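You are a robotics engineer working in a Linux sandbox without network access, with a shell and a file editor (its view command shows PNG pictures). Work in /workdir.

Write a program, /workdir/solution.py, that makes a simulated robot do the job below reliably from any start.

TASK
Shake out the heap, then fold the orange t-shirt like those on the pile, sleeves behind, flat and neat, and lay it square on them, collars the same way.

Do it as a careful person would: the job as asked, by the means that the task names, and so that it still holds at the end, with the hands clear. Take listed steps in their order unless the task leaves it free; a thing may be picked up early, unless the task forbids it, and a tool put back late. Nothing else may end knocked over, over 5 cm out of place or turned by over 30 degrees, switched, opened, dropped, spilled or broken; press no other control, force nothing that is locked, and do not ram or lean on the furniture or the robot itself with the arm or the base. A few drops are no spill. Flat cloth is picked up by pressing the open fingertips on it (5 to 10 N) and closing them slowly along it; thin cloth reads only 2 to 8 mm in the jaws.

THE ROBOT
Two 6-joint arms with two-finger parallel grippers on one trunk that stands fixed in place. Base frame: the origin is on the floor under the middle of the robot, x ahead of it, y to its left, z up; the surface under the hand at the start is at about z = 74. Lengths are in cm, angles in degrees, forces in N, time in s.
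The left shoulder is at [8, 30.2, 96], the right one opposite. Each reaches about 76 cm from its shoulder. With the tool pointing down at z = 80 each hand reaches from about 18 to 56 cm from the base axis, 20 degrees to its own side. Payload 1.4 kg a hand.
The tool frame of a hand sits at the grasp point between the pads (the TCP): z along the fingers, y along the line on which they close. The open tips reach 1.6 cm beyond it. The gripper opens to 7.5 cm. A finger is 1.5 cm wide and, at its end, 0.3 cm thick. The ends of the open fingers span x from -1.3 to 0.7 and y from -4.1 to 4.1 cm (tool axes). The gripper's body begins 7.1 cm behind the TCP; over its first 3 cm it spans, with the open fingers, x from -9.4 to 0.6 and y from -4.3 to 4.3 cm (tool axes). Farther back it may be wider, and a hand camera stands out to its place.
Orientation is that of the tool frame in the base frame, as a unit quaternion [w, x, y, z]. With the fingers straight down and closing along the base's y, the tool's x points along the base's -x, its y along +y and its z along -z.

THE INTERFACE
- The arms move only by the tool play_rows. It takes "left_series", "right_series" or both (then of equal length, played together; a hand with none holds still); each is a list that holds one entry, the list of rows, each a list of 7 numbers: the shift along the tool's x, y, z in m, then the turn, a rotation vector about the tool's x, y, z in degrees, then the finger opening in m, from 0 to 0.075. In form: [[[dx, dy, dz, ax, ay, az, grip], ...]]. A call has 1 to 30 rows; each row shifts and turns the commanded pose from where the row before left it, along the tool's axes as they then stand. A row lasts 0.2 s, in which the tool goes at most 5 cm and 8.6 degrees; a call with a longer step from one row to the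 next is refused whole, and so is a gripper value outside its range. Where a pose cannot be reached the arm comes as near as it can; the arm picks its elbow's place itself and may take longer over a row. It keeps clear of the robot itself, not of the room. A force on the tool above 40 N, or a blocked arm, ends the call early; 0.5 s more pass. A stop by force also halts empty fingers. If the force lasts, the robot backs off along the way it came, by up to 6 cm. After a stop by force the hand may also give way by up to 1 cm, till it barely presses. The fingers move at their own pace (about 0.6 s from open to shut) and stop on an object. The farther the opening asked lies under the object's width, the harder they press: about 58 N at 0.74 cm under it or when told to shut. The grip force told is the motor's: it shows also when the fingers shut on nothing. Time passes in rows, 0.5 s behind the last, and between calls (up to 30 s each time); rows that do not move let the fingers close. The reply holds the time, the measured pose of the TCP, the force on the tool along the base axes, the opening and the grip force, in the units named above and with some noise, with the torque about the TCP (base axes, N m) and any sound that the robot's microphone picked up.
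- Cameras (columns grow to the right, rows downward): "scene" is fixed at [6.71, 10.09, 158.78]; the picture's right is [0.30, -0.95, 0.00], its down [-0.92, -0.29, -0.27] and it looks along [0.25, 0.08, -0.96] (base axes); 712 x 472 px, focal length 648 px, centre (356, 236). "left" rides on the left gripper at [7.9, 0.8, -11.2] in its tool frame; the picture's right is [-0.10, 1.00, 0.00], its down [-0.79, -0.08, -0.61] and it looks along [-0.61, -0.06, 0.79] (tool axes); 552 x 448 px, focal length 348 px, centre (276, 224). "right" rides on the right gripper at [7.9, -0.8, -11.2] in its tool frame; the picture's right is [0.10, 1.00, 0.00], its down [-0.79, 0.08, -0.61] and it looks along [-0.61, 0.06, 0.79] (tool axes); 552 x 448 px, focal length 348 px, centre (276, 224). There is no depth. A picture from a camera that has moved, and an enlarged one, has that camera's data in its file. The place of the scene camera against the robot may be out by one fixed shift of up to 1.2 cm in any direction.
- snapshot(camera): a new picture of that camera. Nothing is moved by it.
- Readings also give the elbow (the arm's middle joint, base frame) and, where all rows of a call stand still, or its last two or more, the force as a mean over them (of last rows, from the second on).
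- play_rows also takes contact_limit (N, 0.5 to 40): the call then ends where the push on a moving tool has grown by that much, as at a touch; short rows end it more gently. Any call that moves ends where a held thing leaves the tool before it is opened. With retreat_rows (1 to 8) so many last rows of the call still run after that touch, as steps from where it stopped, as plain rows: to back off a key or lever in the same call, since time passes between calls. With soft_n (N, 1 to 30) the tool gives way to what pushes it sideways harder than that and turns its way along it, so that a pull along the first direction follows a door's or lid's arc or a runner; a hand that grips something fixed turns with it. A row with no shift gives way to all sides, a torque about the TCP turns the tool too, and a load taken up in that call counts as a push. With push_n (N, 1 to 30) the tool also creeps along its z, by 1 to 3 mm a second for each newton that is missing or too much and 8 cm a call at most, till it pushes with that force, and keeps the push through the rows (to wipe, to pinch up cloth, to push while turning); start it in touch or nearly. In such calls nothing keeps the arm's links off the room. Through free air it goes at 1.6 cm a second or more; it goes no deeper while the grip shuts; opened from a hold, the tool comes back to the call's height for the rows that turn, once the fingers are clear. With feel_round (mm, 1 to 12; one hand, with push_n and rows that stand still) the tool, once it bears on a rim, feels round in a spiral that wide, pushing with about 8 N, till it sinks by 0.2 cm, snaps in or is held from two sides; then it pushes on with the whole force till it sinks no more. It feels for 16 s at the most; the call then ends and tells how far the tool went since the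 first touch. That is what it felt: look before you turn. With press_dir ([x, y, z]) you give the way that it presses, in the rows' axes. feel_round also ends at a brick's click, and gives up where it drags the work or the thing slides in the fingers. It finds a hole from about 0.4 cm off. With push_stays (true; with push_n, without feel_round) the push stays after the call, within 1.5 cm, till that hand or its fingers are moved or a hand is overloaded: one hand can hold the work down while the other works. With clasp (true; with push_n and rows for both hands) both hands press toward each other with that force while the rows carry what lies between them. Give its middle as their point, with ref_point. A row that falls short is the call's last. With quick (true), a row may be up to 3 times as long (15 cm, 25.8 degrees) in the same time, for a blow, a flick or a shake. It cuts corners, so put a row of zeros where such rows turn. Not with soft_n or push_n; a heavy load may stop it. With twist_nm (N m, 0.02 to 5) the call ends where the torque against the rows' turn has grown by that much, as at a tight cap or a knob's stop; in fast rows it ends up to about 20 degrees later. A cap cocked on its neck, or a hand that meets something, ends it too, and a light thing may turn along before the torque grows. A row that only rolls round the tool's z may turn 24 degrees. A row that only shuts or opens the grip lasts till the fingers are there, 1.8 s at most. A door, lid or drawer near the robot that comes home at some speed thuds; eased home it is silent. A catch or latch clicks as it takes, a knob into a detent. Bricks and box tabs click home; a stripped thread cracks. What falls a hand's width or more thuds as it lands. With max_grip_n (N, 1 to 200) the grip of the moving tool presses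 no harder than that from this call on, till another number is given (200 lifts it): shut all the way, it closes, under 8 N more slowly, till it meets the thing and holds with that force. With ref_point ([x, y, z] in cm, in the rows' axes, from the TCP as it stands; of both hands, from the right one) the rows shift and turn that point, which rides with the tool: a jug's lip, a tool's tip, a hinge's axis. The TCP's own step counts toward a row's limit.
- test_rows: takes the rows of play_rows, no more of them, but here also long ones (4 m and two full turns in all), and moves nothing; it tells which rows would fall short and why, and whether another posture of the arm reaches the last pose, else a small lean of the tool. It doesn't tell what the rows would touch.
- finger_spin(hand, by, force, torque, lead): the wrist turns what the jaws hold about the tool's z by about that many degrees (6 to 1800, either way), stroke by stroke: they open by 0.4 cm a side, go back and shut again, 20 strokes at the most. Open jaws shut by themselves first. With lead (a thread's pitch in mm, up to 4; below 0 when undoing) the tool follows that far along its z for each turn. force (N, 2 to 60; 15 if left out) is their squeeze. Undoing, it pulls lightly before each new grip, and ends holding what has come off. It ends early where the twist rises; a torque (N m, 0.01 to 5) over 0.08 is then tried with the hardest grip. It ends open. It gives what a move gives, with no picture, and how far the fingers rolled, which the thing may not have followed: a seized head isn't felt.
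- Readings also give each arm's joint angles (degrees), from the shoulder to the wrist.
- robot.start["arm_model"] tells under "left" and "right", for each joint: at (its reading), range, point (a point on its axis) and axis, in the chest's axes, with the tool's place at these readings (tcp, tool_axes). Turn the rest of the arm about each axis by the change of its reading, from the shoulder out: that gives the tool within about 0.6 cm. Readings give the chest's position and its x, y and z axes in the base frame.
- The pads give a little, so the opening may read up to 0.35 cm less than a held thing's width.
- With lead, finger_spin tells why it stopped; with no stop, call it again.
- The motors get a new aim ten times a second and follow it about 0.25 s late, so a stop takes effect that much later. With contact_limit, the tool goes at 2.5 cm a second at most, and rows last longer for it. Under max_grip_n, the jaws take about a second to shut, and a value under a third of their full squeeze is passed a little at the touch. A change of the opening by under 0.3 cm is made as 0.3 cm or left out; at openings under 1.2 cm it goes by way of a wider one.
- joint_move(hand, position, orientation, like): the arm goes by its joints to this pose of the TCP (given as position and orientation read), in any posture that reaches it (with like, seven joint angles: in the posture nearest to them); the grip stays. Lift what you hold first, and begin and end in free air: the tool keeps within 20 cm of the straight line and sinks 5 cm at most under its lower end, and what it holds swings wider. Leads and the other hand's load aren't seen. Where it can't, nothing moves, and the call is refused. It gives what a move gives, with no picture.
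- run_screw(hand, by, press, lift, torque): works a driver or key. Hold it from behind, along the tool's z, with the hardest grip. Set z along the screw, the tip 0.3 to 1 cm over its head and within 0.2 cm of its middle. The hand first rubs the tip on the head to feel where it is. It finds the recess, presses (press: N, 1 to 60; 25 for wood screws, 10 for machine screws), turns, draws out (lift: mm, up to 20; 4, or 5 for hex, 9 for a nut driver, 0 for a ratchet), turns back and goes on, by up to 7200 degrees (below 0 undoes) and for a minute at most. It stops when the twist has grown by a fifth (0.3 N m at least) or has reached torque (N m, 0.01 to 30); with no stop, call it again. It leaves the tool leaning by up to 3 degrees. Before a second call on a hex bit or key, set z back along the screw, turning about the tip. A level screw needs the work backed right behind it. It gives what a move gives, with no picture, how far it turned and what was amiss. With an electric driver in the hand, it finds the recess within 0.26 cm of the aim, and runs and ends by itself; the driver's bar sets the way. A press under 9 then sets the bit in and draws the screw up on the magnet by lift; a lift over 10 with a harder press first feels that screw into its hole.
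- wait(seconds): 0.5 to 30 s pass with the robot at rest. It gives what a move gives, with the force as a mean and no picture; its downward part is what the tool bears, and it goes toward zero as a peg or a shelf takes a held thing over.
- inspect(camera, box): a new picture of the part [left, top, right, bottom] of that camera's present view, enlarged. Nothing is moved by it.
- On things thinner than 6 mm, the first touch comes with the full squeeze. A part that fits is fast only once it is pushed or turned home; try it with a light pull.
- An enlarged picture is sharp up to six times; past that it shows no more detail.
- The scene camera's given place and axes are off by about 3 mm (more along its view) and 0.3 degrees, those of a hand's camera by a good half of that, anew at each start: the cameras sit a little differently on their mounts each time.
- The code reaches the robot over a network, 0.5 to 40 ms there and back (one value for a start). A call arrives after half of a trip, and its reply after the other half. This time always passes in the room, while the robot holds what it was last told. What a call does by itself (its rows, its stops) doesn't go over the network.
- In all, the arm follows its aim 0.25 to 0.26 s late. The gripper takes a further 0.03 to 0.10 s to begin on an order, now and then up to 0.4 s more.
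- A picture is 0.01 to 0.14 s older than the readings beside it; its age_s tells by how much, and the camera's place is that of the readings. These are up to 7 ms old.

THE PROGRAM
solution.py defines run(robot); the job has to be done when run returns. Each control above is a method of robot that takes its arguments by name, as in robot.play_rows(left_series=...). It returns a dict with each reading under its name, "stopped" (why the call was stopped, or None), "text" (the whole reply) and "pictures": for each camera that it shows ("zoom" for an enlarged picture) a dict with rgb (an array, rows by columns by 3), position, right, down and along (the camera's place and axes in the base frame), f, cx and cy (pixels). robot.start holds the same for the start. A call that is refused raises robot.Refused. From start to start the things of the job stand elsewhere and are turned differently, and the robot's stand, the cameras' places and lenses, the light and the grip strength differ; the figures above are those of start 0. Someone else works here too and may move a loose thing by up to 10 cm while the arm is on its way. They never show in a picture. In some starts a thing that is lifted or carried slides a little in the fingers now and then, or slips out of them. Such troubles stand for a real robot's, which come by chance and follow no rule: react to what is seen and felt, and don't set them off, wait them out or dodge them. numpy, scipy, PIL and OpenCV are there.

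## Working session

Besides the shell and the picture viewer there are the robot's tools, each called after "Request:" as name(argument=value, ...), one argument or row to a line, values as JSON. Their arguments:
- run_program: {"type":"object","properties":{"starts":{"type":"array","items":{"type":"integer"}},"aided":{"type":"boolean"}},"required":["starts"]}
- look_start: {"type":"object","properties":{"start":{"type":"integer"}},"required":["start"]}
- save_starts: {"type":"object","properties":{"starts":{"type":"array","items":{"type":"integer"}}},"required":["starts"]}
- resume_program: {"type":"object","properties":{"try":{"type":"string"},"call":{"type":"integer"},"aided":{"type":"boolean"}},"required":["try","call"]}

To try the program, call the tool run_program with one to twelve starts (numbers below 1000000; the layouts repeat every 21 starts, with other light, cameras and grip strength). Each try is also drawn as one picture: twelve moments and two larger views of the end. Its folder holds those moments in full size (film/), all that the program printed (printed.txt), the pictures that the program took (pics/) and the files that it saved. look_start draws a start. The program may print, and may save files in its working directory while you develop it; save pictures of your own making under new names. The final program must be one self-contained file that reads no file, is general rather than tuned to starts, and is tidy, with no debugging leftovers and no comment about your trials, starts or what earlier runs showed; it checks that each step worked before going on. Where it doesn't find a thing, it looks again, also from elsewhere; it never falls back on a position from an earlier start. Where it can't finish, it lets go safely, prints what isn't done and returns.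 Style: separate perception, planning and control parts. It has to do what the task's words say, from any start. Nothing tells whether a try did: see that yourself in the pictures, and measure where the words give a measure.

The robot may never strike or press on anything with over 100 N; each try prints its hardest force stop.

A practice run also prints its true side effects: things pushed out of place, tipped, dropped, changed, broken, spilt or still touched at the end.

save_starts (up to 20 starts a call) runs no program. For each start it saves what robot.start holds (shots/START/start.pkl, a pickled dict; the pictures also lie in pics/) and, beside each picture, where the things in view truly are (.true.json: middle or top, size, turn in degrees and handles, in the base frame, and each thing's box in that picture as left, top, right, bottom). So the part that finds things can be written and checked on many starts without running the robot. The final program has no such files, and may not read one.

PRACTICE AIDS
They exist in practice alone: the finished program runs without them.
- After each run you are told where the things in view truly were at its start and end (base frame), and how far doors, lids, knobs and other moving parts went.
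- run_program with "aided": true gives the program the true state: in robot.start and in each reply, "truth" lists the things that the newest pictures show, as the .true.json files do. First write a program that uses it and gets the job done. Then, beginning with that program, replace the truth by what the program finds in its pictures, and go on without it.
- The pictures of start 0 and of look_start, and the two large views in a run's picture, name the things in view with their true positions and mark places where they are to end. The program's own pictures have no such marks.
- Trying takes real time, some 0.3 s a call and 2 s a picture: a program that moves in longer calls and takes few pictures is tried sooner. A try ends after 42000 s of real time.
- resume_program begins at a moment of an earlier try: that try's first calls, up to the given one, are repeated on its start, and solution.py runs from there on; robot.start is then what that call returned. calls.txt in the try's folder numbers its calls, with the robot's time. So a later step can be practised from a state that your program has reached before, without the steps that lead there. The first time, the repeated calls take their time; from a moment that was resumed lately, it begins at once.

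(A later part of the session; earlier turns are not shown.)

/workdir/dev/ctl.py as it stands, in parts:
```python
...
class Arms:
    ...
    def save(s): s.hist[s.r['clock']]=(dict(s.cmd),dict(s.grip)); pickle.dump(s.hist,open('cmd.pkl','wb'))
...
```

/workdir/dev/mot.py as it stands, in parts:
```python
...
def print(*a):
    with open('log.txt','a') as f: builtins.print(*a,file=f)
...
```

```bash
cd /workdir && sed -n '309,470p' runs/060_start142/log.txt | grep -v "stops so far" | cut -c1-235
```

```text
#211 [let_go<leave_to<put_down] 43s t=354.5 | l [ 18.3  53.2 107.2] e[ 0.1  0.2 -0. ] 1d F[-2 -1  0] g4.56
#212 [travel<park<leave_to] 16s t=355.2 | l [18.2 52.8 99.8] e[-0.  -0.1 -0.2] 1d F[0 2 0] g4.56
#213 [carry<put_down<fold] 106s t=360.4 | r [42.8 12.5 89.9] e[-0.2 -0.1  4.4] 7d F[-3 -6 -2] g0.88
#214 [let_go<put_down<fold] 25s t=361.8 | l [ 18.4  53.1 107.1] e[ 0.2  0.2 -0.2] 1d F[-1 -1 -2] g4.56 | r [43.  13.6 97.7] e[0.1 1.  4.9] 9d F[ 0 -1  0] g2.99
#215 [travel<park<put_down] 34s t=364.6 | l [ 18.1  53.  100.7] e[-0.1  0.   0.7] 1d F[1 0 2] g4.56 | r [ 17.  -53.8  99. ] e[-1.2 -0.8 -1. ] 7d F[ 0 -3  2] g4.49
#216 see scene T [[44.2, 13.8, 74.8], [43.1, 5.8, 78.4], [49.3, 7.9, 74.1], [43.1, 18.0, 74.1]] neck [54.2, 10.8, 77.4] open 0.14 top 84.5
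#217 [travel<look_at<fit_pile] 3s t=367.0 | r [ 40.2 -31.7 110.8] e[-2.8  0.4  1.8] 7d F[-1  1 -3] g0.0
#218 see right T [[44.2, 13.8, 74.8], [43.1, 5.8, 78.4], [49.3, 7.9, 74.1], [43.1, 18.0, 74.1]] neck [54.2, 10.8, 77.4] open 0.14 top 84.5 P78 [47.5, -15.7] -7.0 P76 [46.9, -15.1] -10.0 P74 [47.4, -15.4] -8.0
   pile (46.5,-15.5,-8.4) 0.75
   dot 1.03 [ 43.6 -15.6  78.9]
   top dot [-2.7 -0.3]
   push [-15.   15.5   0.   -1.   23. ] (48.5,-30.2,23.2) 0.61
   push cost 6.44
#219 [travel<_feel_table<push_pile] 4s t=370.4 | r [35.1  8.1 84.9] e[0.8 1.4 5.1] 8d F[0 1 1] g0.0
#220 [_feel_table<push_pile<move_pile] 27s t=372.4 | r [35.8  8.2 79.7] e[2.1 2.2 5.5] 10d F[0 2 3] g0.0
#221 [_feel_table<push_pile<move_pile] 20s t=373.5 | r [35.9  8.3 79.2] e[2.1 2.3 5.6] 10d F[-2 -1  2] g0.0
#222 [_feel_table<push_pile<move_pile] 23s t=374.7 | r [36.   8.3 78.5] e[2.3 2.3 5.6] 10d F[1 1 2] g0.0
   sag 2.8
#223 [push_pile<move_pile<restore_pile] 20s t=375.7 | r [35.5  6.7 79.4] e[1.3 1.5 3.3] 7d F[ 3  8 -1] g0.0
   step 0.0 r [1.3 1.5 3.3] 
#224 [push_pile<move_pile<restore_pile] 22s t=377.2 | r [33.  10.8 92.4] e[0.7 1.5 3.6] 10d F[0 0 1] g0.0
#225 [travel<park<fit_pile] 2s t=380.0 | r [ 16.9 -53.1  98.8] e[-1.3 -0.1 -1.2] 6d F[ 1 -4  2] g4.45
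#226 see scene T [[44.2, 13.8, 74.9], [43.0, 5.2, 77.7], [49.1, 7.9, 74.1], [43.1, 18.0, 74.1]] neck [54.0, 10.3, 77.3] open 0.15 top 84.0
#227 [travel<look_at<fit_pile] 2s t=382.2 | r [ 42.7 -16.9 113. ] e[-3.2  0.1  4. ] 8d F[-4 -1 -4] g0.0
#228 see right T [[44.2, 13.8, 74.9], [43.0, 5.2, 77.7], [49.1, 7.9, 74.1], [43.1, 18.0, 74.1]] neck [54.0, 10.3, 77.3] open 0.15 top 84.0 P78 [47.5, -15.7] -7.0 P76 [46.9, -15.1] -10.0 P74 [47.4, -15.4] -8.0
#229 see right(zoom)
   pile (46.3,-15.2,-9.3) 0.79
   dot 1.04 [ 43.9 -15.3  78.9]
   top dot [-2.5 -0.6]
   push [-15.   15.5   0.   -1.   23. ] (48.2,-30.3,22.4) 0.71
   push cost 6.42
#230 [travel<_feel_table<push_pile] 5s t=386.6 | r [35.   8.1 84.4] e[0.5 1.3 4.6] 7d F[-1  1  1] g0.0
#231 [_feel_table<push_pile<move_pile] 13s t=388.6 | r [35.4  7.9 78.8] e[1.4 1.8 4.5] 8d F[-4 -8  2] g0.0
#232 [_feel_table<push_pile<move_pile] 19s t=389.8 | r [35.6  8.1 78.3] e[1.6 2.  4.8] 8d F[-1  0  2] g0.0
#233 [_feel_table<push_pile<move_pile] 20s t=391.0 | r [35.9  8.4 78.2] e[2.  2.3 5.4] 9d F[-1  3  2] g0.0
   sag 2.56
#234 [push_pile<move_pile<restore_pile] 14s t=391.9 | r [35.5  7.  79.2] e[1.2 1.7 3.2] 7d F[ 4  8 -1] g0.0
   step 0.0 r [1.2 1.7 3.2] 
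#235 [push_pile<move_pile<restore_pile] 19s t=393.5 | r [33.1 10.9 92.7] e[0.5 1.5 3.8] 10d F[ 0 -1  0] g0.0
#236 [travel<park<fit_pile] 2s t=396.2 | r [ 16.8 -52.6  98.9] e[-1.4  0.3 -1.1] 6d F[ 1 -4  2] g4.54
#237 see scene T [[44.2, 13.8, 74.9], [43.1, 5.1, 77.6], [48.9, 7.9, 74.1], [43.1, 18.0, 74.1]] neck [54.0, 10.3, 77.3] open 0.15 top 83.8
#238 [travel<look_at<fit_pile] 2s t=398.3 | r [ 42.5 -16.7 113.2] e[-3.5  0.4  4.2] 9d F[-5  0 -4] g0.0
#239 see right T [[44.2, 13.8, 74.9], [43.1, 5.1, 77.6], [48.9, 7.9, 74.1], [43.1, 18.0, 74.1]] neck [54.0, 10.3, 77.3] open 0.15 top 83.8 P78 [47.5, -15.7] -7.0 P76 [46.9, -15.1] -10.0 P74 [47.4, -15.4] -8.0
   pile (46.3,-15.2,-9.6) 0.75
   dot 1.03 [ 44.  -15.2  78.9]
   top dot [-2.5 -0.7]
#240 [travel<park<pick_up] 3s t=400.8 | r [ 17.4 -52.5  99.5] e[-0.8  0.4 -0.5] 9d F[-1 -1  1] g4.45
#241 see scene T [[44.2, 13.8, 74.9], [43.1, 5.1, 77.6], [48.9, 7.9, 74.1], [43.1, 18.0, 74.1]] neck [54.0, 10.3, 77.3] open 0.15 top 83.8
#242 [travel<hover<pinch] 3s t=404.4 | r [32.  13.1 82.4] e[1.  1.6 4.8] 7d F[0 0 2] g4.45
#243 see right T [[44.2, 13.8, 74.9], [43.1, 5.1, 77.6], [48.9, 7.9, 74.1], [43.1, 18.0, 74.1]] neck [54.0, 10.3, 77.3] open 0.15 top 83.8 P76 [46.9, -15.1] -10.0 P78 [47.5, -15.7] -7.0 P74 [47.4, -15.4] -8.0
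   hover r [31.  11.7] c-21 yaw 64 lean 7 shift [-1.2 -1.1]
#244 [press_and_close<pinch<take_tips] 42s t=408.2 | r [32.8 12.8 77.3] e[2.1 2.4 5.1] 9d F[-2 -2  2] g0.58
#245 [carry<shake<take_tail] 32s t=410.8 | r [ 29.2  12.4 148.3] e[-6.8 -1.6  2.3] 4d F[-1 -4 -5] g0.54
#246 [whip<shake<take_tail] 18s t=412.4 | r [ 29.3  12.6 148.2] e[-6.7 -1.4  2.2] 5d F[-1 -5 -6] g0.54
#247 [carry<take_tail<find_hem] 41s t=415.7 | r [ 43.5 -29.6  92.1] e[0.2 1.6 3.1] 9d F[-6  0 -2] g0.53
#248 see scene T [[38.9, -11.3, 79.1], [32.5, -19.5, 82.7], [31.5, -15.3, 79.9], [41.5, -9.5, 79.0]] neck [31.0, -12.0, 80.7] open 0.13 top 92.7 P78 [47.5, -15.7] -7.0 P76 [46.9, -15.1] -10.0 P74 [47.4, -15.4] -8.0
#249 [travel<look_at<survey] 40s t=418.1 | l [ 31.9  35.4 108.3] e[-0.4 -0.4 -0.7] 3d F[ 0  0 -3] g0.0
#250 see left T [[38.9, -11.3, 79.1], [32.5, -19.5, 82.7], [31.5, -15.3, 79.9], [41.5, -9.5, 79.0]] neck [31.0, -12.0, 80.6] open 0.13 top 92.7 P78 [47.5, -15.7] -7.0 P76 [46.9, -15.1] -10.0 P74 [47.4, -15.4] -8.0
   aligned left [ 0.2  0.5 -1.4] [-0.5 -0. ]
   TROUBLE hem the shirt is not in sight
#251 [let_go<leave_to<find_hem] 25s t=419.5 | l [ 32.5  35.6 109.8] e[ 0.1 -0.2 -0.2] 1d F[-3  0 -3] g2.99
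#252 [travel<park<leave_to] 36s t=421.7 | l [ 17.8  53.1 100.7] e[-0.4  0.1  0.7] 3d F[-1  1  2] g4.51
#253 [carry<shake<take_tail] 34s t=424.2 | r [ 29.5  13.7 146.5] e[-6.5 -0.3  0.5] 3d F[-1 -2 -6] g0.51
#254 [whip<shake<take_tail] 15s t=425.8 | r [ 29.   12.9 148.2] e[-7.  -1.1  2.2] 5d F[-2 -3 -6] g0.51
#255 [carry<take_tail<find_hem] 38s t=429.5 | r [ 41.6 -30.4 106.9] e[-1.7  0.7  2.9] 8d F[-3  0 -4] g0.32
#256 see scene T [[38.7, -11.8, 80.1], [34.3, -26.0, 82.6], [34.0, -26.0, 79.9], [42.1, -12.5, 79.0]] neck [33.2, -19.8, 80.2] open 0.11 top 107.0 P78 [47.5, -15.7] -7.0 P76 [46.9, -15.1] -10.0 P74 [47.4, -15.4] -8.0
   tail [ 31.5 -30. ]
#257 [carry<take_tail<find_hem] 51s t=433.8 | r [ 39.8 -11.9  92.7] e[0.3 1.2 3.7] 9d F[-1 -2 -1] g0.32
#258 see scene T [[33.9, 15.3, 75.2], [31.2, -1.6, 80.1], [34.6, -4.1, 79.0], [39.9, 24.2, 74.6]] neck [34.0, 4.4, 75.5] open 0.17 top 92.9 P78 [47.5, -15.7] -7.0 P76 [46.9, -15.1] -10.0 P74 [47.4, -15.4] -8.0
#259 see scene(zoom) T [[33.9, 15.3, 75.2], [31.2, -1.6, 80.2], [34.6, -4.1, 79.0], [39.9, 24.2, 74.6]] neck [34.0, 4.4, 75.5] open 0.17 top 92.9 P78 [47.5, -15.7] -7.0 P76 [46.9, -15.1] -10.0 P74 [47.4, -15.4] -8.0
   tail [36.5 24.2]
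#260 [travel<hover<pinch] 35s t=436.5 | l [36.8 22.1 78.4] e[-0.3 -0.1  0.8] 1d F[0 0 2] g4.51
#261 see left
   hover l [37.1 22.1] c-74 yaw 11 lean 0 shift [-1.4 -0.5]
#262 [press_and_close<pinch<take_tips] 56s t=440.4 | l [37.9 22.4 75.6] e[ 1.1 -0.8  1.4] 3d F[0 0 7] g0.31
#263 [carry<hang<find_hem] 42s t=443.5 | l [ 30.1  33.7 136.1] e[-0.3  0.2 -0.6] 2d F[ 0 -2 -2] g0.31 | r [ 24.7  -3.5 137.7] e[-5.9 -0.9  1. ] 5d F[ 3  0 -2] g0.32
#264 [carry<tauten<hang] 12s t=444.4 | l [ 30.4  36.4 136. ] e[-0.1  0.9 -0.6] 4d F[ 1 -1 -5] g0.31 | r [ 24.6  -5.5 138.8] e[-6.1 -1.1  2.2] 7d F[0 1 4] g0.32
#265 [carry<tauten<hang] 10s t=445.2 | l [ 30.2  37.7 136.3] e[-0.2  0.3 -0.3] 2d F[ 0 -2 -4] g0.31 | r [ 24.3  -6.5 138.5] e[-6.3 -0.5  1.9] 7d F[ 1  0 -3] g0.32
#266 [carry<tauten<hang] 11s t=446.0 | l [ 30.4  39.3 136.7] e[ 0.   0.1 -0. ] 1d F[ 1 -3 -6] g0.31 | r [ 24.4  -8.4 139.1] e[-6.1 -0.6  2.4] 8d F[0 2 3] g0.32
#267 [carry<tauten<hang] 12s t=446.8 | l [ 30.2  40.4 136.7] e[-0.2 -0.6  0.1] 1d F[ 1 -4 -6] g0.31 | r [ 24.3  -9.6 138.8] e[-6.3  0.   2.2] 8d F[-2  4  3] g0.32
#268 [carry<tauten<hang] 12s t=447.6 | l [ 30.   40.5 136.5] e[-0.5 -2.  -0.2] 5d F[-2 -2  3] g0.31 | r [ 24.1 -10.  138.3] e[-6.4  1.2  1.6] 9d F[ 2  2 -7] g0.32
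   taut 53.51 50.67
#269 [carry<lay_away<move_on] 24s t=449.0 | l [ 28.9  45.4 140.5] e[ 0.5 -3.1 -3.8] 8d F[-1  2  4] g0.31 | r [ 22.3  -2.4 142.1] e[-6.1 -1.9 -2. ] 11d F[-1  3  3] g0.32
    ! the right forearm leant on something, up to 23 N
    ! stopped in row 4 (right hand): the arm was blocked (forearm on the robot's body); the commanded pose is now the measured one
   TROUBLE hem a move ended early: stopped in row 4 (right hand): the arm was blocked (forearm on the robot's body); the commanded pose is now the measured one
#270 [carry<put_down<find_hem] 13s t=449.8 | l [ 31.1  44.1 139. ] e[-12.4   5.1  53.1] 65d F[0 1 3] g0.31 | r [ 23.3  -1.4 141.1] e[-19.7 -13.9  55.6] 54d F[-2 -1 -4] g0.31
    ! right hand out of reach, approached as far as the arm can: row 1 (row 1: the arm would meet the robot's body; short by 3.1 cm and 3.0 degrees)
#271 [let_go<put_down<find_hem] 15s t=450.7 | l [ 31.1  44.7 139. ] e[ 0.   0.6 -0.3] 1d F[-1 -2 -6] g2.99 | r [ 23.4  -1.4 141.1] e[ 0.1 -0.  -0.3] 0d F[-3 -2 -6] g3.01
#272 [travel<park<put_down] 43s t=453.9 | l [ 17.9  53.6 100.2] e[-0.4  0.6  0.2] 2d F[1 0 1] g4.51 | r [ 19.3 -54.  100.5] e[ 1.1 -1.1  0.5] 4d F[-1  0  2] g4.51
   anchored left [-0.   0.3  0.2] 1.07
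   anchored right [ 0.3 -0.3  0.1] 0.67
   TROUBLE job a move ended early: out of reach
#275 [let_go<put_down<fold] 40s t=456.8 | l [ 18.3  53.  107.2] e[ 0.1  0.1 -0. ] 1d F[-2 -1 -1] g4.51 | r [ 18.2 -53.  107.2] e[-0.  -0.1 -0.1] 1d F[ 0  1 -3] g4.51
#276 [travel<park<put_down] 10s t=457.5 | l [ 18.   52.6 100.2] e[-0.2 -0.3  0.2] 1d F[ 0  2 -1] g4.51 | r [ 17.8 -52.5 100. ] e[-0.4  0.5  0. ] 1d F[ 1 -2 -1] g4.51
#277 see scene T [[30.2, 8.1, 74.1], [27.2, 1.6, 74.7], [25.7, -7.8, 74.1], [38.5, 38.8, 74.2]] neck [32.9, 14.2, 74.2] open 0.23 top 83.1
#278 [travel<look_at<fit_pile] 32s t=460.0 | r [ 42.5 -31.9 109. ] e[-0.5  0.3 -0. ] 3d F[-4  0 -3] g0.0
#279 see right T [[30.2, 8.1, 74.1], [27.2, 1.6, 74.7], [25.7, -7.8, 74.1], [38.5, 38.8, 74.2]] neck [32.9, 14.2, 74.2] open 0.23 top 83.1 P78 [47.5, -15.7] -7.0 P76 [46.9, -15.1] -10.0 P74 [47.4, -15.4] -8.0
#280 see right(zoom)
   pile (44.5,-15.3,-7.5) 0.88
   dot 1.04 [ 43.6 -15.4  78.9]
   top dot [-0.8 -0.2]
   push [-15.   15.5   0.   -1.   23. ] (48.7,-30.2,24.2) 0.65
   push cost 6.46
#281 [travel<_feel_table<push_pile] 51s t=463.9 | r [33.5  6.7 80.5] e[-0.3  0.2  0.7] 1d F[-2 -4  1] g0.0
#282 [_feel_table<push_pile<move_pile] 25s t=465.9 | r [33.6  6.5 76.3] e[0.3 0.6 2.1] 2d F[-3 -5  5] g0.0
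   sag 0.53
#283 [push_pile<move_pile<restore_pile] 17s t=467.0 | r [33.7  5.7 76.3] e[-0.   0.7  0.2] 1d F[2 8 1] g0.0
   step 0.0 r [-0.   0.7  0.2] 
```

```bash
cd /workdir && grep -n -B34 "TROUBLE job the fold" runs/060_start150/log.txt | cut -c1-250; grep -n -B9 "TROUBLE hem" runs/060_start150/log.txt runs/060_start142/log.txt | grep -E "drape|sleeve|landed|TROUBLE|see scene|hover" | cut -c15-200; cat runs/060_start150/pics/000_scene.json
```

```text
454-   body (22.5,17.1,-0.4) 46.66 44.92 [-0.1  0.2  0.1  0.4  0.3  0.3  0.3  0.3  0.3  0.2  0.2 -0.1 -0.6] [-22.5 -22.5 -22.4 -22.7 -22.9 -22.9 -23.1 -23.3 -23.3 -23.5] [20.4 22.4 22.7 22.7 22.8 23.  23.1 23.3 23.4 23.4]
455-   dot 0.0 [50.7  0.7 74.4]
456-   dot 0.99 [71.2 14.7 74.4]
457-   spread (22.7,17.1,-0.4) 46.66 [48.7 -1.7]
458-#332 [travel<hover<pinch] 4s t=586.0 | l [54.  37.5 78.8] e[ 0.1 -0.5  1.2] 1d F[-1  0  1] g4.5 | r [53.1 -5.  78.6] e[-0.5 -0.1  1.1] 1d F[-4 -1  1] g4.53
459-#333 see left T [[22.2, 37.9, 74.2], [22.3, -5.7, 74.2], [79.7, -8.1, 76.3], [79.0, 46.7, 74.4]] neck [89.5, 17.2, 74.2] open 0.92 top 77.5 P76 [48.8, -29.8] 14.0 P74 [49.4, -30.0] 15.0 P78 [49.6, -30.2] 17.0
460-   hover l [53.9 38. ] c-0 yaw 84 lean 0 shift [-0.1 -1.1]
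461-#334 see right
462-   hover r [53.6 -4.3] c-0 yaw -267 lean 22 shift [0.3 0.5]
463-#335 [press_and_close<pinch<fold_across] 27s t=590.3 | l [54.  38.5 75.7] e[ 2.7 -0.4  3.4] 6d F[ 2 -1  9] g0.21 | r [52.1 -5.5 76. ] e[1.6 1.1 4.2] 5d F[-3 -1 10] g0.0
464-#336 [let_go<pinch<fold_across] 14s t=591.6 | r [50.2 -6.9 77.5] e[-0.2 -0.2 -1.5] 1d F[ 0 -1 -2] g3.0
465-#337 [travel<hover<pinch] 13s t=593.0 | r [52.9 -3.8 78.2] e[-0.7 -0.2  1. ] 1d F[2 1 1] g4.5
466-#338 see right T [[23.0, 38.5, 74.2], [23.7, -6.2, 74.2], [79.8, -8.0, 76.3], [77.2, 47.0, 74.4]] neck [88.6, 18.0, 74.2] open 0.91 top 77.6 P76 [48.8, -29.8] 14.0 P74 [49.4, -30.0] 15.0 P78 [49.6, -30.2] 17.0
467-   hover r [53.6 -3. ] c-0 yaw 85 lean 23 shift [0.1 1.2]
468-#339 [press_and_close<pinch<fold_across] 41s t=597.0 | r [52.4 -4.9 75.9] e[1.7 1.6 4.6] 6d F[ 0  0 12] g0.21
469-   ridge Ridge(half=np.float64(21.471414567045194), twists=(np.float64(86.02863883028726), np.float64(93.6671747823724)))
470-#340 [carry<fold_across<fold] 20s t=599.7 | l [ 55.6  37.6 102.6] e[ 0.4 -0.2 -1.3] 2d F[4 1 0] g0.21 | r [ 54.6  -4.5 102. ] e[-0.2  0.1 -1.8] 3d F[-1 -1 -4] g0.21
471-#341 [carry<fold_across<fold] 16s t=601.8 | l [ 68.3  35.8 114.3] e[-0.6 -0.6 -0.6] 3d F[-10  -2  -5] g0.21 | r [ 44.1   2.2 113.7] e[ 0.4  0.1 -1.8] 3d F[ 0  0 -4] g0.21
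472-#342 [carry<fold_across<fold] 17s t=604.1 | l [ 79.8  27.3 110.1] e[-0.5 -2.1 -0.2] 4d F[-12  -2  -1] g0.21 | r [ 52.2  -6.2 111.4] e[-0.4  0.8 -0.1] 2d F[4 3 3] g0.21
473-#343 [carry<fold_across<fold] 28s t=608.2 | l [50.2 53.8 77.2] e[ 0.4 -0.7  0.1] 1d F[-8 -7  0] g0.21 | r [22.7 17.5 78.3] e[ 0.5 -0.2  1.1] 3d F[2 2 1] g0.21
474-#344 [let_go<fold_across<fold] 10s t=609.5 | l [50.5 54.4 83.1] e[ 0.8 -0.2 -1.4] 0d F[ 1  1 -1] g3.0 | r [22.2 17.6 83.4] e[ 0.  -0.1 -1.2] 1d F[ 0  0 -1] g3.0
475-#345 [travel<park<survey] 5s t=612.7 | l [ 19.1  52.8 100. ] e[ 0.9 -0.1 -0. ] 1d F[2 3 2] g4.5 | r [ 18.2 -53.5 100. ] e[-0.  -0.6  0. ] 1d F[ 2 -4  2] g4.5
476-#346 see scene T [[68.2, 30.9, 74.2], [42.9, 9.7, 74.1], [35.6, 4.2, 74.2], [71.4, 39.1, 74.1]] neck [63.9, 13.1, 75.0] open 0.51 top 77.4
477-#347 [travel<look_at<survey] 2s t=614.9 | l [ 46.1  19.4 108.8] e[-0.5 -0.  -0.2] 3d F[-5  1 -4] g0.0
478-#348 see left
479-   aligned left [ 0. -0. -0.] [0. 0.]
480-#349 [travel<look_at<survey] 3s t=618.5 | r [ 41.4  -0.7 108.8] e[-1.  -0.5 -0.2] 3d F[-4 -4 -5] g0.0
481-#350 see right
482-   aligned right [ 1.9 -3.2  1.3] [0.2 2. ]
483-   top (36.3,36.0,-46.2) 0.71 -22.42 21.18 [30.8 31.7 32.5 33.  33.8 34.5 35.2 35.3 33.3 34.2 37.1 39.  38.8 38.6 38.6 38.5 38.5 37.2 36.1]
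484-   dot 0.15 [50.1 15.3 74.8]
485-   dot 1.12 [50.1 27.3 74.8]
486-   knit -42.69 4.27
487-   half (36.3,36.0,-46.2) 39.04 -26.31 17.29 -42.69 16.22 3.89
488:   TROUBLE job the fold across is not neat
150/log.txt-106-#82 see scene T [[42.1, 0.9, 74.2], [70.3, -20.2, 81.9], [41.0, 7.0, 74.2], [67.9, 50.3, 75.2]] neck [58.3, 40.3, 74.2] open 0.42 top 85.9 P78 [49.6, -30.2] 17.0 P76 [48.
150/log.txt-107-   landed 10.0
150/log.txt-108-   drape [65.6 11.5] [  0.  -23.2] [-1  2] False
150/log.txt-109-   sleeve left [54.6 54.1] -1.0
150/log.txt-110-#83 [let_go<take_sleeve<move_on] 30s t=148.0 | l [63.6 48.8 91.3] e[ 0.5 -0.2  0.5] 1d F[6 2 2] g2.97
150/log.txt-112-#85 see scene T [[42.0, 0.9, 74.2], [71.1, -20.3, 82.8], [41.0, 7.0, 74.2], [68.6, 49.0, 75.3]] neck [58.4, 40.2, 74.2] open 0.45 top 86.7 P78 [49.6, -30.2] 17.0 P76 [48.
150/log.txt:113:   TROUBLE hem a corner of the shirt is not where it was put
150/log.txt-140-#106 see scene T [[41.6, -4.5, 74.2], [71.3, -18.7, 82.4], [51.3, 15.5, 74.1], [53.6, 48.7, 74.7]] neck [72.8, 42.7, 77.2] open 0.45 top 86.4 P78 [49.6, -30.2] 17.0 P76 [
150/log.txt-141-   landed 11.0
150/log.txt-142-   drape [67.  8.] [  0.  -23.2] [ 1 -2] False
150/log.txt-143-   sleeve left [55.6 48.9] 0.0
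150/log.txt-144-#107 [let_go<take_sleeve<move_on] 30s t=190.2 | l [63.8 47.3 91.2] e[ 0.5 -0.4  0.4] 0d F[6 2 3] g3.06
150/log.txt-146-#109 see scene T [[41.6, -4.5, 74.2], [71.5, -19.0, 82.5], [51.3, 15.1, 74.1], [54.2, 47.8, 74.8]] neck [73.3, 40.1, 75.0] open 0.45 top 86.6 P78 [49.6, -30.2] 17.0 P76 [
150/log.txt:147:   TROUBLE hem a corner of the shirt is not where it was put
142/log.txt-129-#96 see scene T [[68.6, 61.3, 80.9], [45.4, 52.0, 74.2], [62.4, -1.0, 74.1], [56.4, 17.8, 74.9]] neck [71.8, -1.3, 81.9] open 0.35 top 85.1 P78 [50.0, -31.1] 20.0 P76 [49
142/log.txt-130-   landed 12.25
142/log.txt-131-   drape [ 4.  23.2] [65.5  0. ] [1 0] False
142/log.txt-132-   sleeve right [52.2 -2.3] 0.0
142/log.txt-133-#97 [let_go<take_sleeve<move_on] 29s t=165.5 | r [63.3 -2.8 91. ] e[0.  0.5 0.3] 0d F[6 4 1] g3.03
142/log.txt-135-#99 see scene T [[68.6, 61.3, 81.0], [45.4, 52.0, 74.2], [62.4, -1.0, 74.2], [56.4, 17.9, 74.9]] neck [73.7, -0.9, 76.6] open 0.37 top 85.1
142/log.txt:136:   TROUBLE hem the cloth lies out of reach
142/log.txt-392-#248 see scene T [[38.9, -11.3, 79.1], [32.5, -19.5, 82.7], [31.5, -15.3, 79.9], [41.5, -9.5, 79.0]] neck [31.0, -12.0, 80.7] open 0.13 top 92.7 P78 [47.5, -15.7] -7.0 P7
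142/log.txt:397:   TROUBLE hem the shirt is not in sight
142/log.txt:438:   TROUBLE hem a move ended early: stopped in row 4 (right hand): the arm was blocked (forearm on the robot's body); the commanded pose is now the measured one
142/log.txt-692-#385 [let_go<take_sleeve<move_on] 17s t=641.3 | r [63.3 -3.2 90.8] e[-0.1 -0.   0.2] 0d F[6 3 2] g2.98
142/log.txt-696-#387 see scene T [[69.5, 61.7, 80.0], [39.1, 49.8, 74.9], [59.9, 2.3, 74.1], [59.5, 19.5, 75.1]] neck [72.3, -1.2, 75.9] open 0.43 top 84.1 P78 [49.8, -30.7] 24.0
142/log.txt-697-#388 [travel<hover<pinch] 29s t=647.7 | r [54.2  4.  78.4] e[-0.3  0.2  1. ] 1d F[0 0 1] g4.49
142/log.txt-700-   hover r [55.3  3.8] c44 yaw -1 lean 30 shift [-1.   0.2]
142/log.txt:701:   TROUBLE hem the cloth lies out of reach
{"position": [42.96, 32.25, 155.22], "right": [-0.7298, 0.6836, 0.0], "down": [0.6199, 0.6618, -0.4216], "along": [-0.2882, -0.3077, -0.9068], "f": 648.4, "cx": 356.0, "cy": 236.0, "age_s": 0.067}
```

```bash
cd /workdir && rm -f tmp/m.png; cat tmp/dr9.py; cd tmp && python3 dr9.py 060_start150 2>&1 | tail -20
```

```text
from fl3 import *
import re
ims=[]
for run in sys.argv[1:]:
    L=open(f'/workdir/runs/{run}/log.txt').read()
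    for g in groups(run,'lay_away,take_sleeve'):
        V=[r['load']() for r in g]; im,px=ortho(V[0],x=(12,80),y=(-30,66),s=3); t=shirt_truth(g[0])
        try:
            o=Outline(V,pile_of(g[0]))
            for p in o.rim[::3]: cv2.circle(im,px(p),0,(0,255,255),-1)
        except Trouble: pass
        if t:
            for k,c in enumerate(t['own_corners']+[t['neck']]): cv2.circle(im,px(c),3,[(0,0,255),(0,160,255),(0,160,0),(0,255,0),(255,255,255)][k],-1)
        m=re.search(rf"#{g[0]['call']} see.*\n(?:.*\n){{0,3}}?   drape (.*)",L)
        cv2.putText(im,run.split('start')[1]+' #%d '%g[0]['call']+('sleeve' if 'sleeve' in g[0]['who'] else ''),(4,12),0,.4,(255,255,255),1)
        if m and 'lay_away' in g[0]['who']: cv2.putText(im,re.sub(r'\s+',' ',m[1]),(4,198),0,.4,(255,255,255),1)
        ims.append(im)
show(ims,6)
```

```bash
cd /workdir && ls runs/060_start148/film runs/060_start148; python3 -c "
from PIL import Image
import glob
fs=[]
for s in (148,143,147,140): fs+=sorted(glob.glob(f'runs/060_start{s}/film/*'))[-2:]
print(fs)
W=Image.new('RGB',(800*2,560*4))
for k,f in enumerate(fs): im=Image.open(f).convert('RGB'); print(im.size); W.paste(im.resize((800,560)),(800*(k%2),560*(k//2)))
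W.save('tmp/m.png')"
```

```text
runs/060_start148:
calls.txt
ck.pkl
film
film.png
log.txt
pics
printed.txt
solution.py
views.pkl

runs/060_start148/film:
00_0s.png
01_25s.png
02_56s.png
03_90s.png
04_130s.png
05_169s.png
06_206s.png
07_257s.png
08_297s.png
09_327s.png
10_352s.png
11_360s.png
['runs/060_start148/film/10_352s.png', 'runs/060_start148/film/11_360s.png', 'runs/060_start143/film/10_391s.png', 'runs/060_start143/film/11_421s.png', 'runs/060_start147/film/10_714s.png', 'runs/060_start147/film/11_744s.png', 'runs/060_start140/film/10_379s.png', 'runs/060_start140/film/11_402s.png']
(640, 400)
(640, 400)
(640, 400)
(640, 400)
(640, 400)
(640, 400)
(640, 400)
(640, 400)
```

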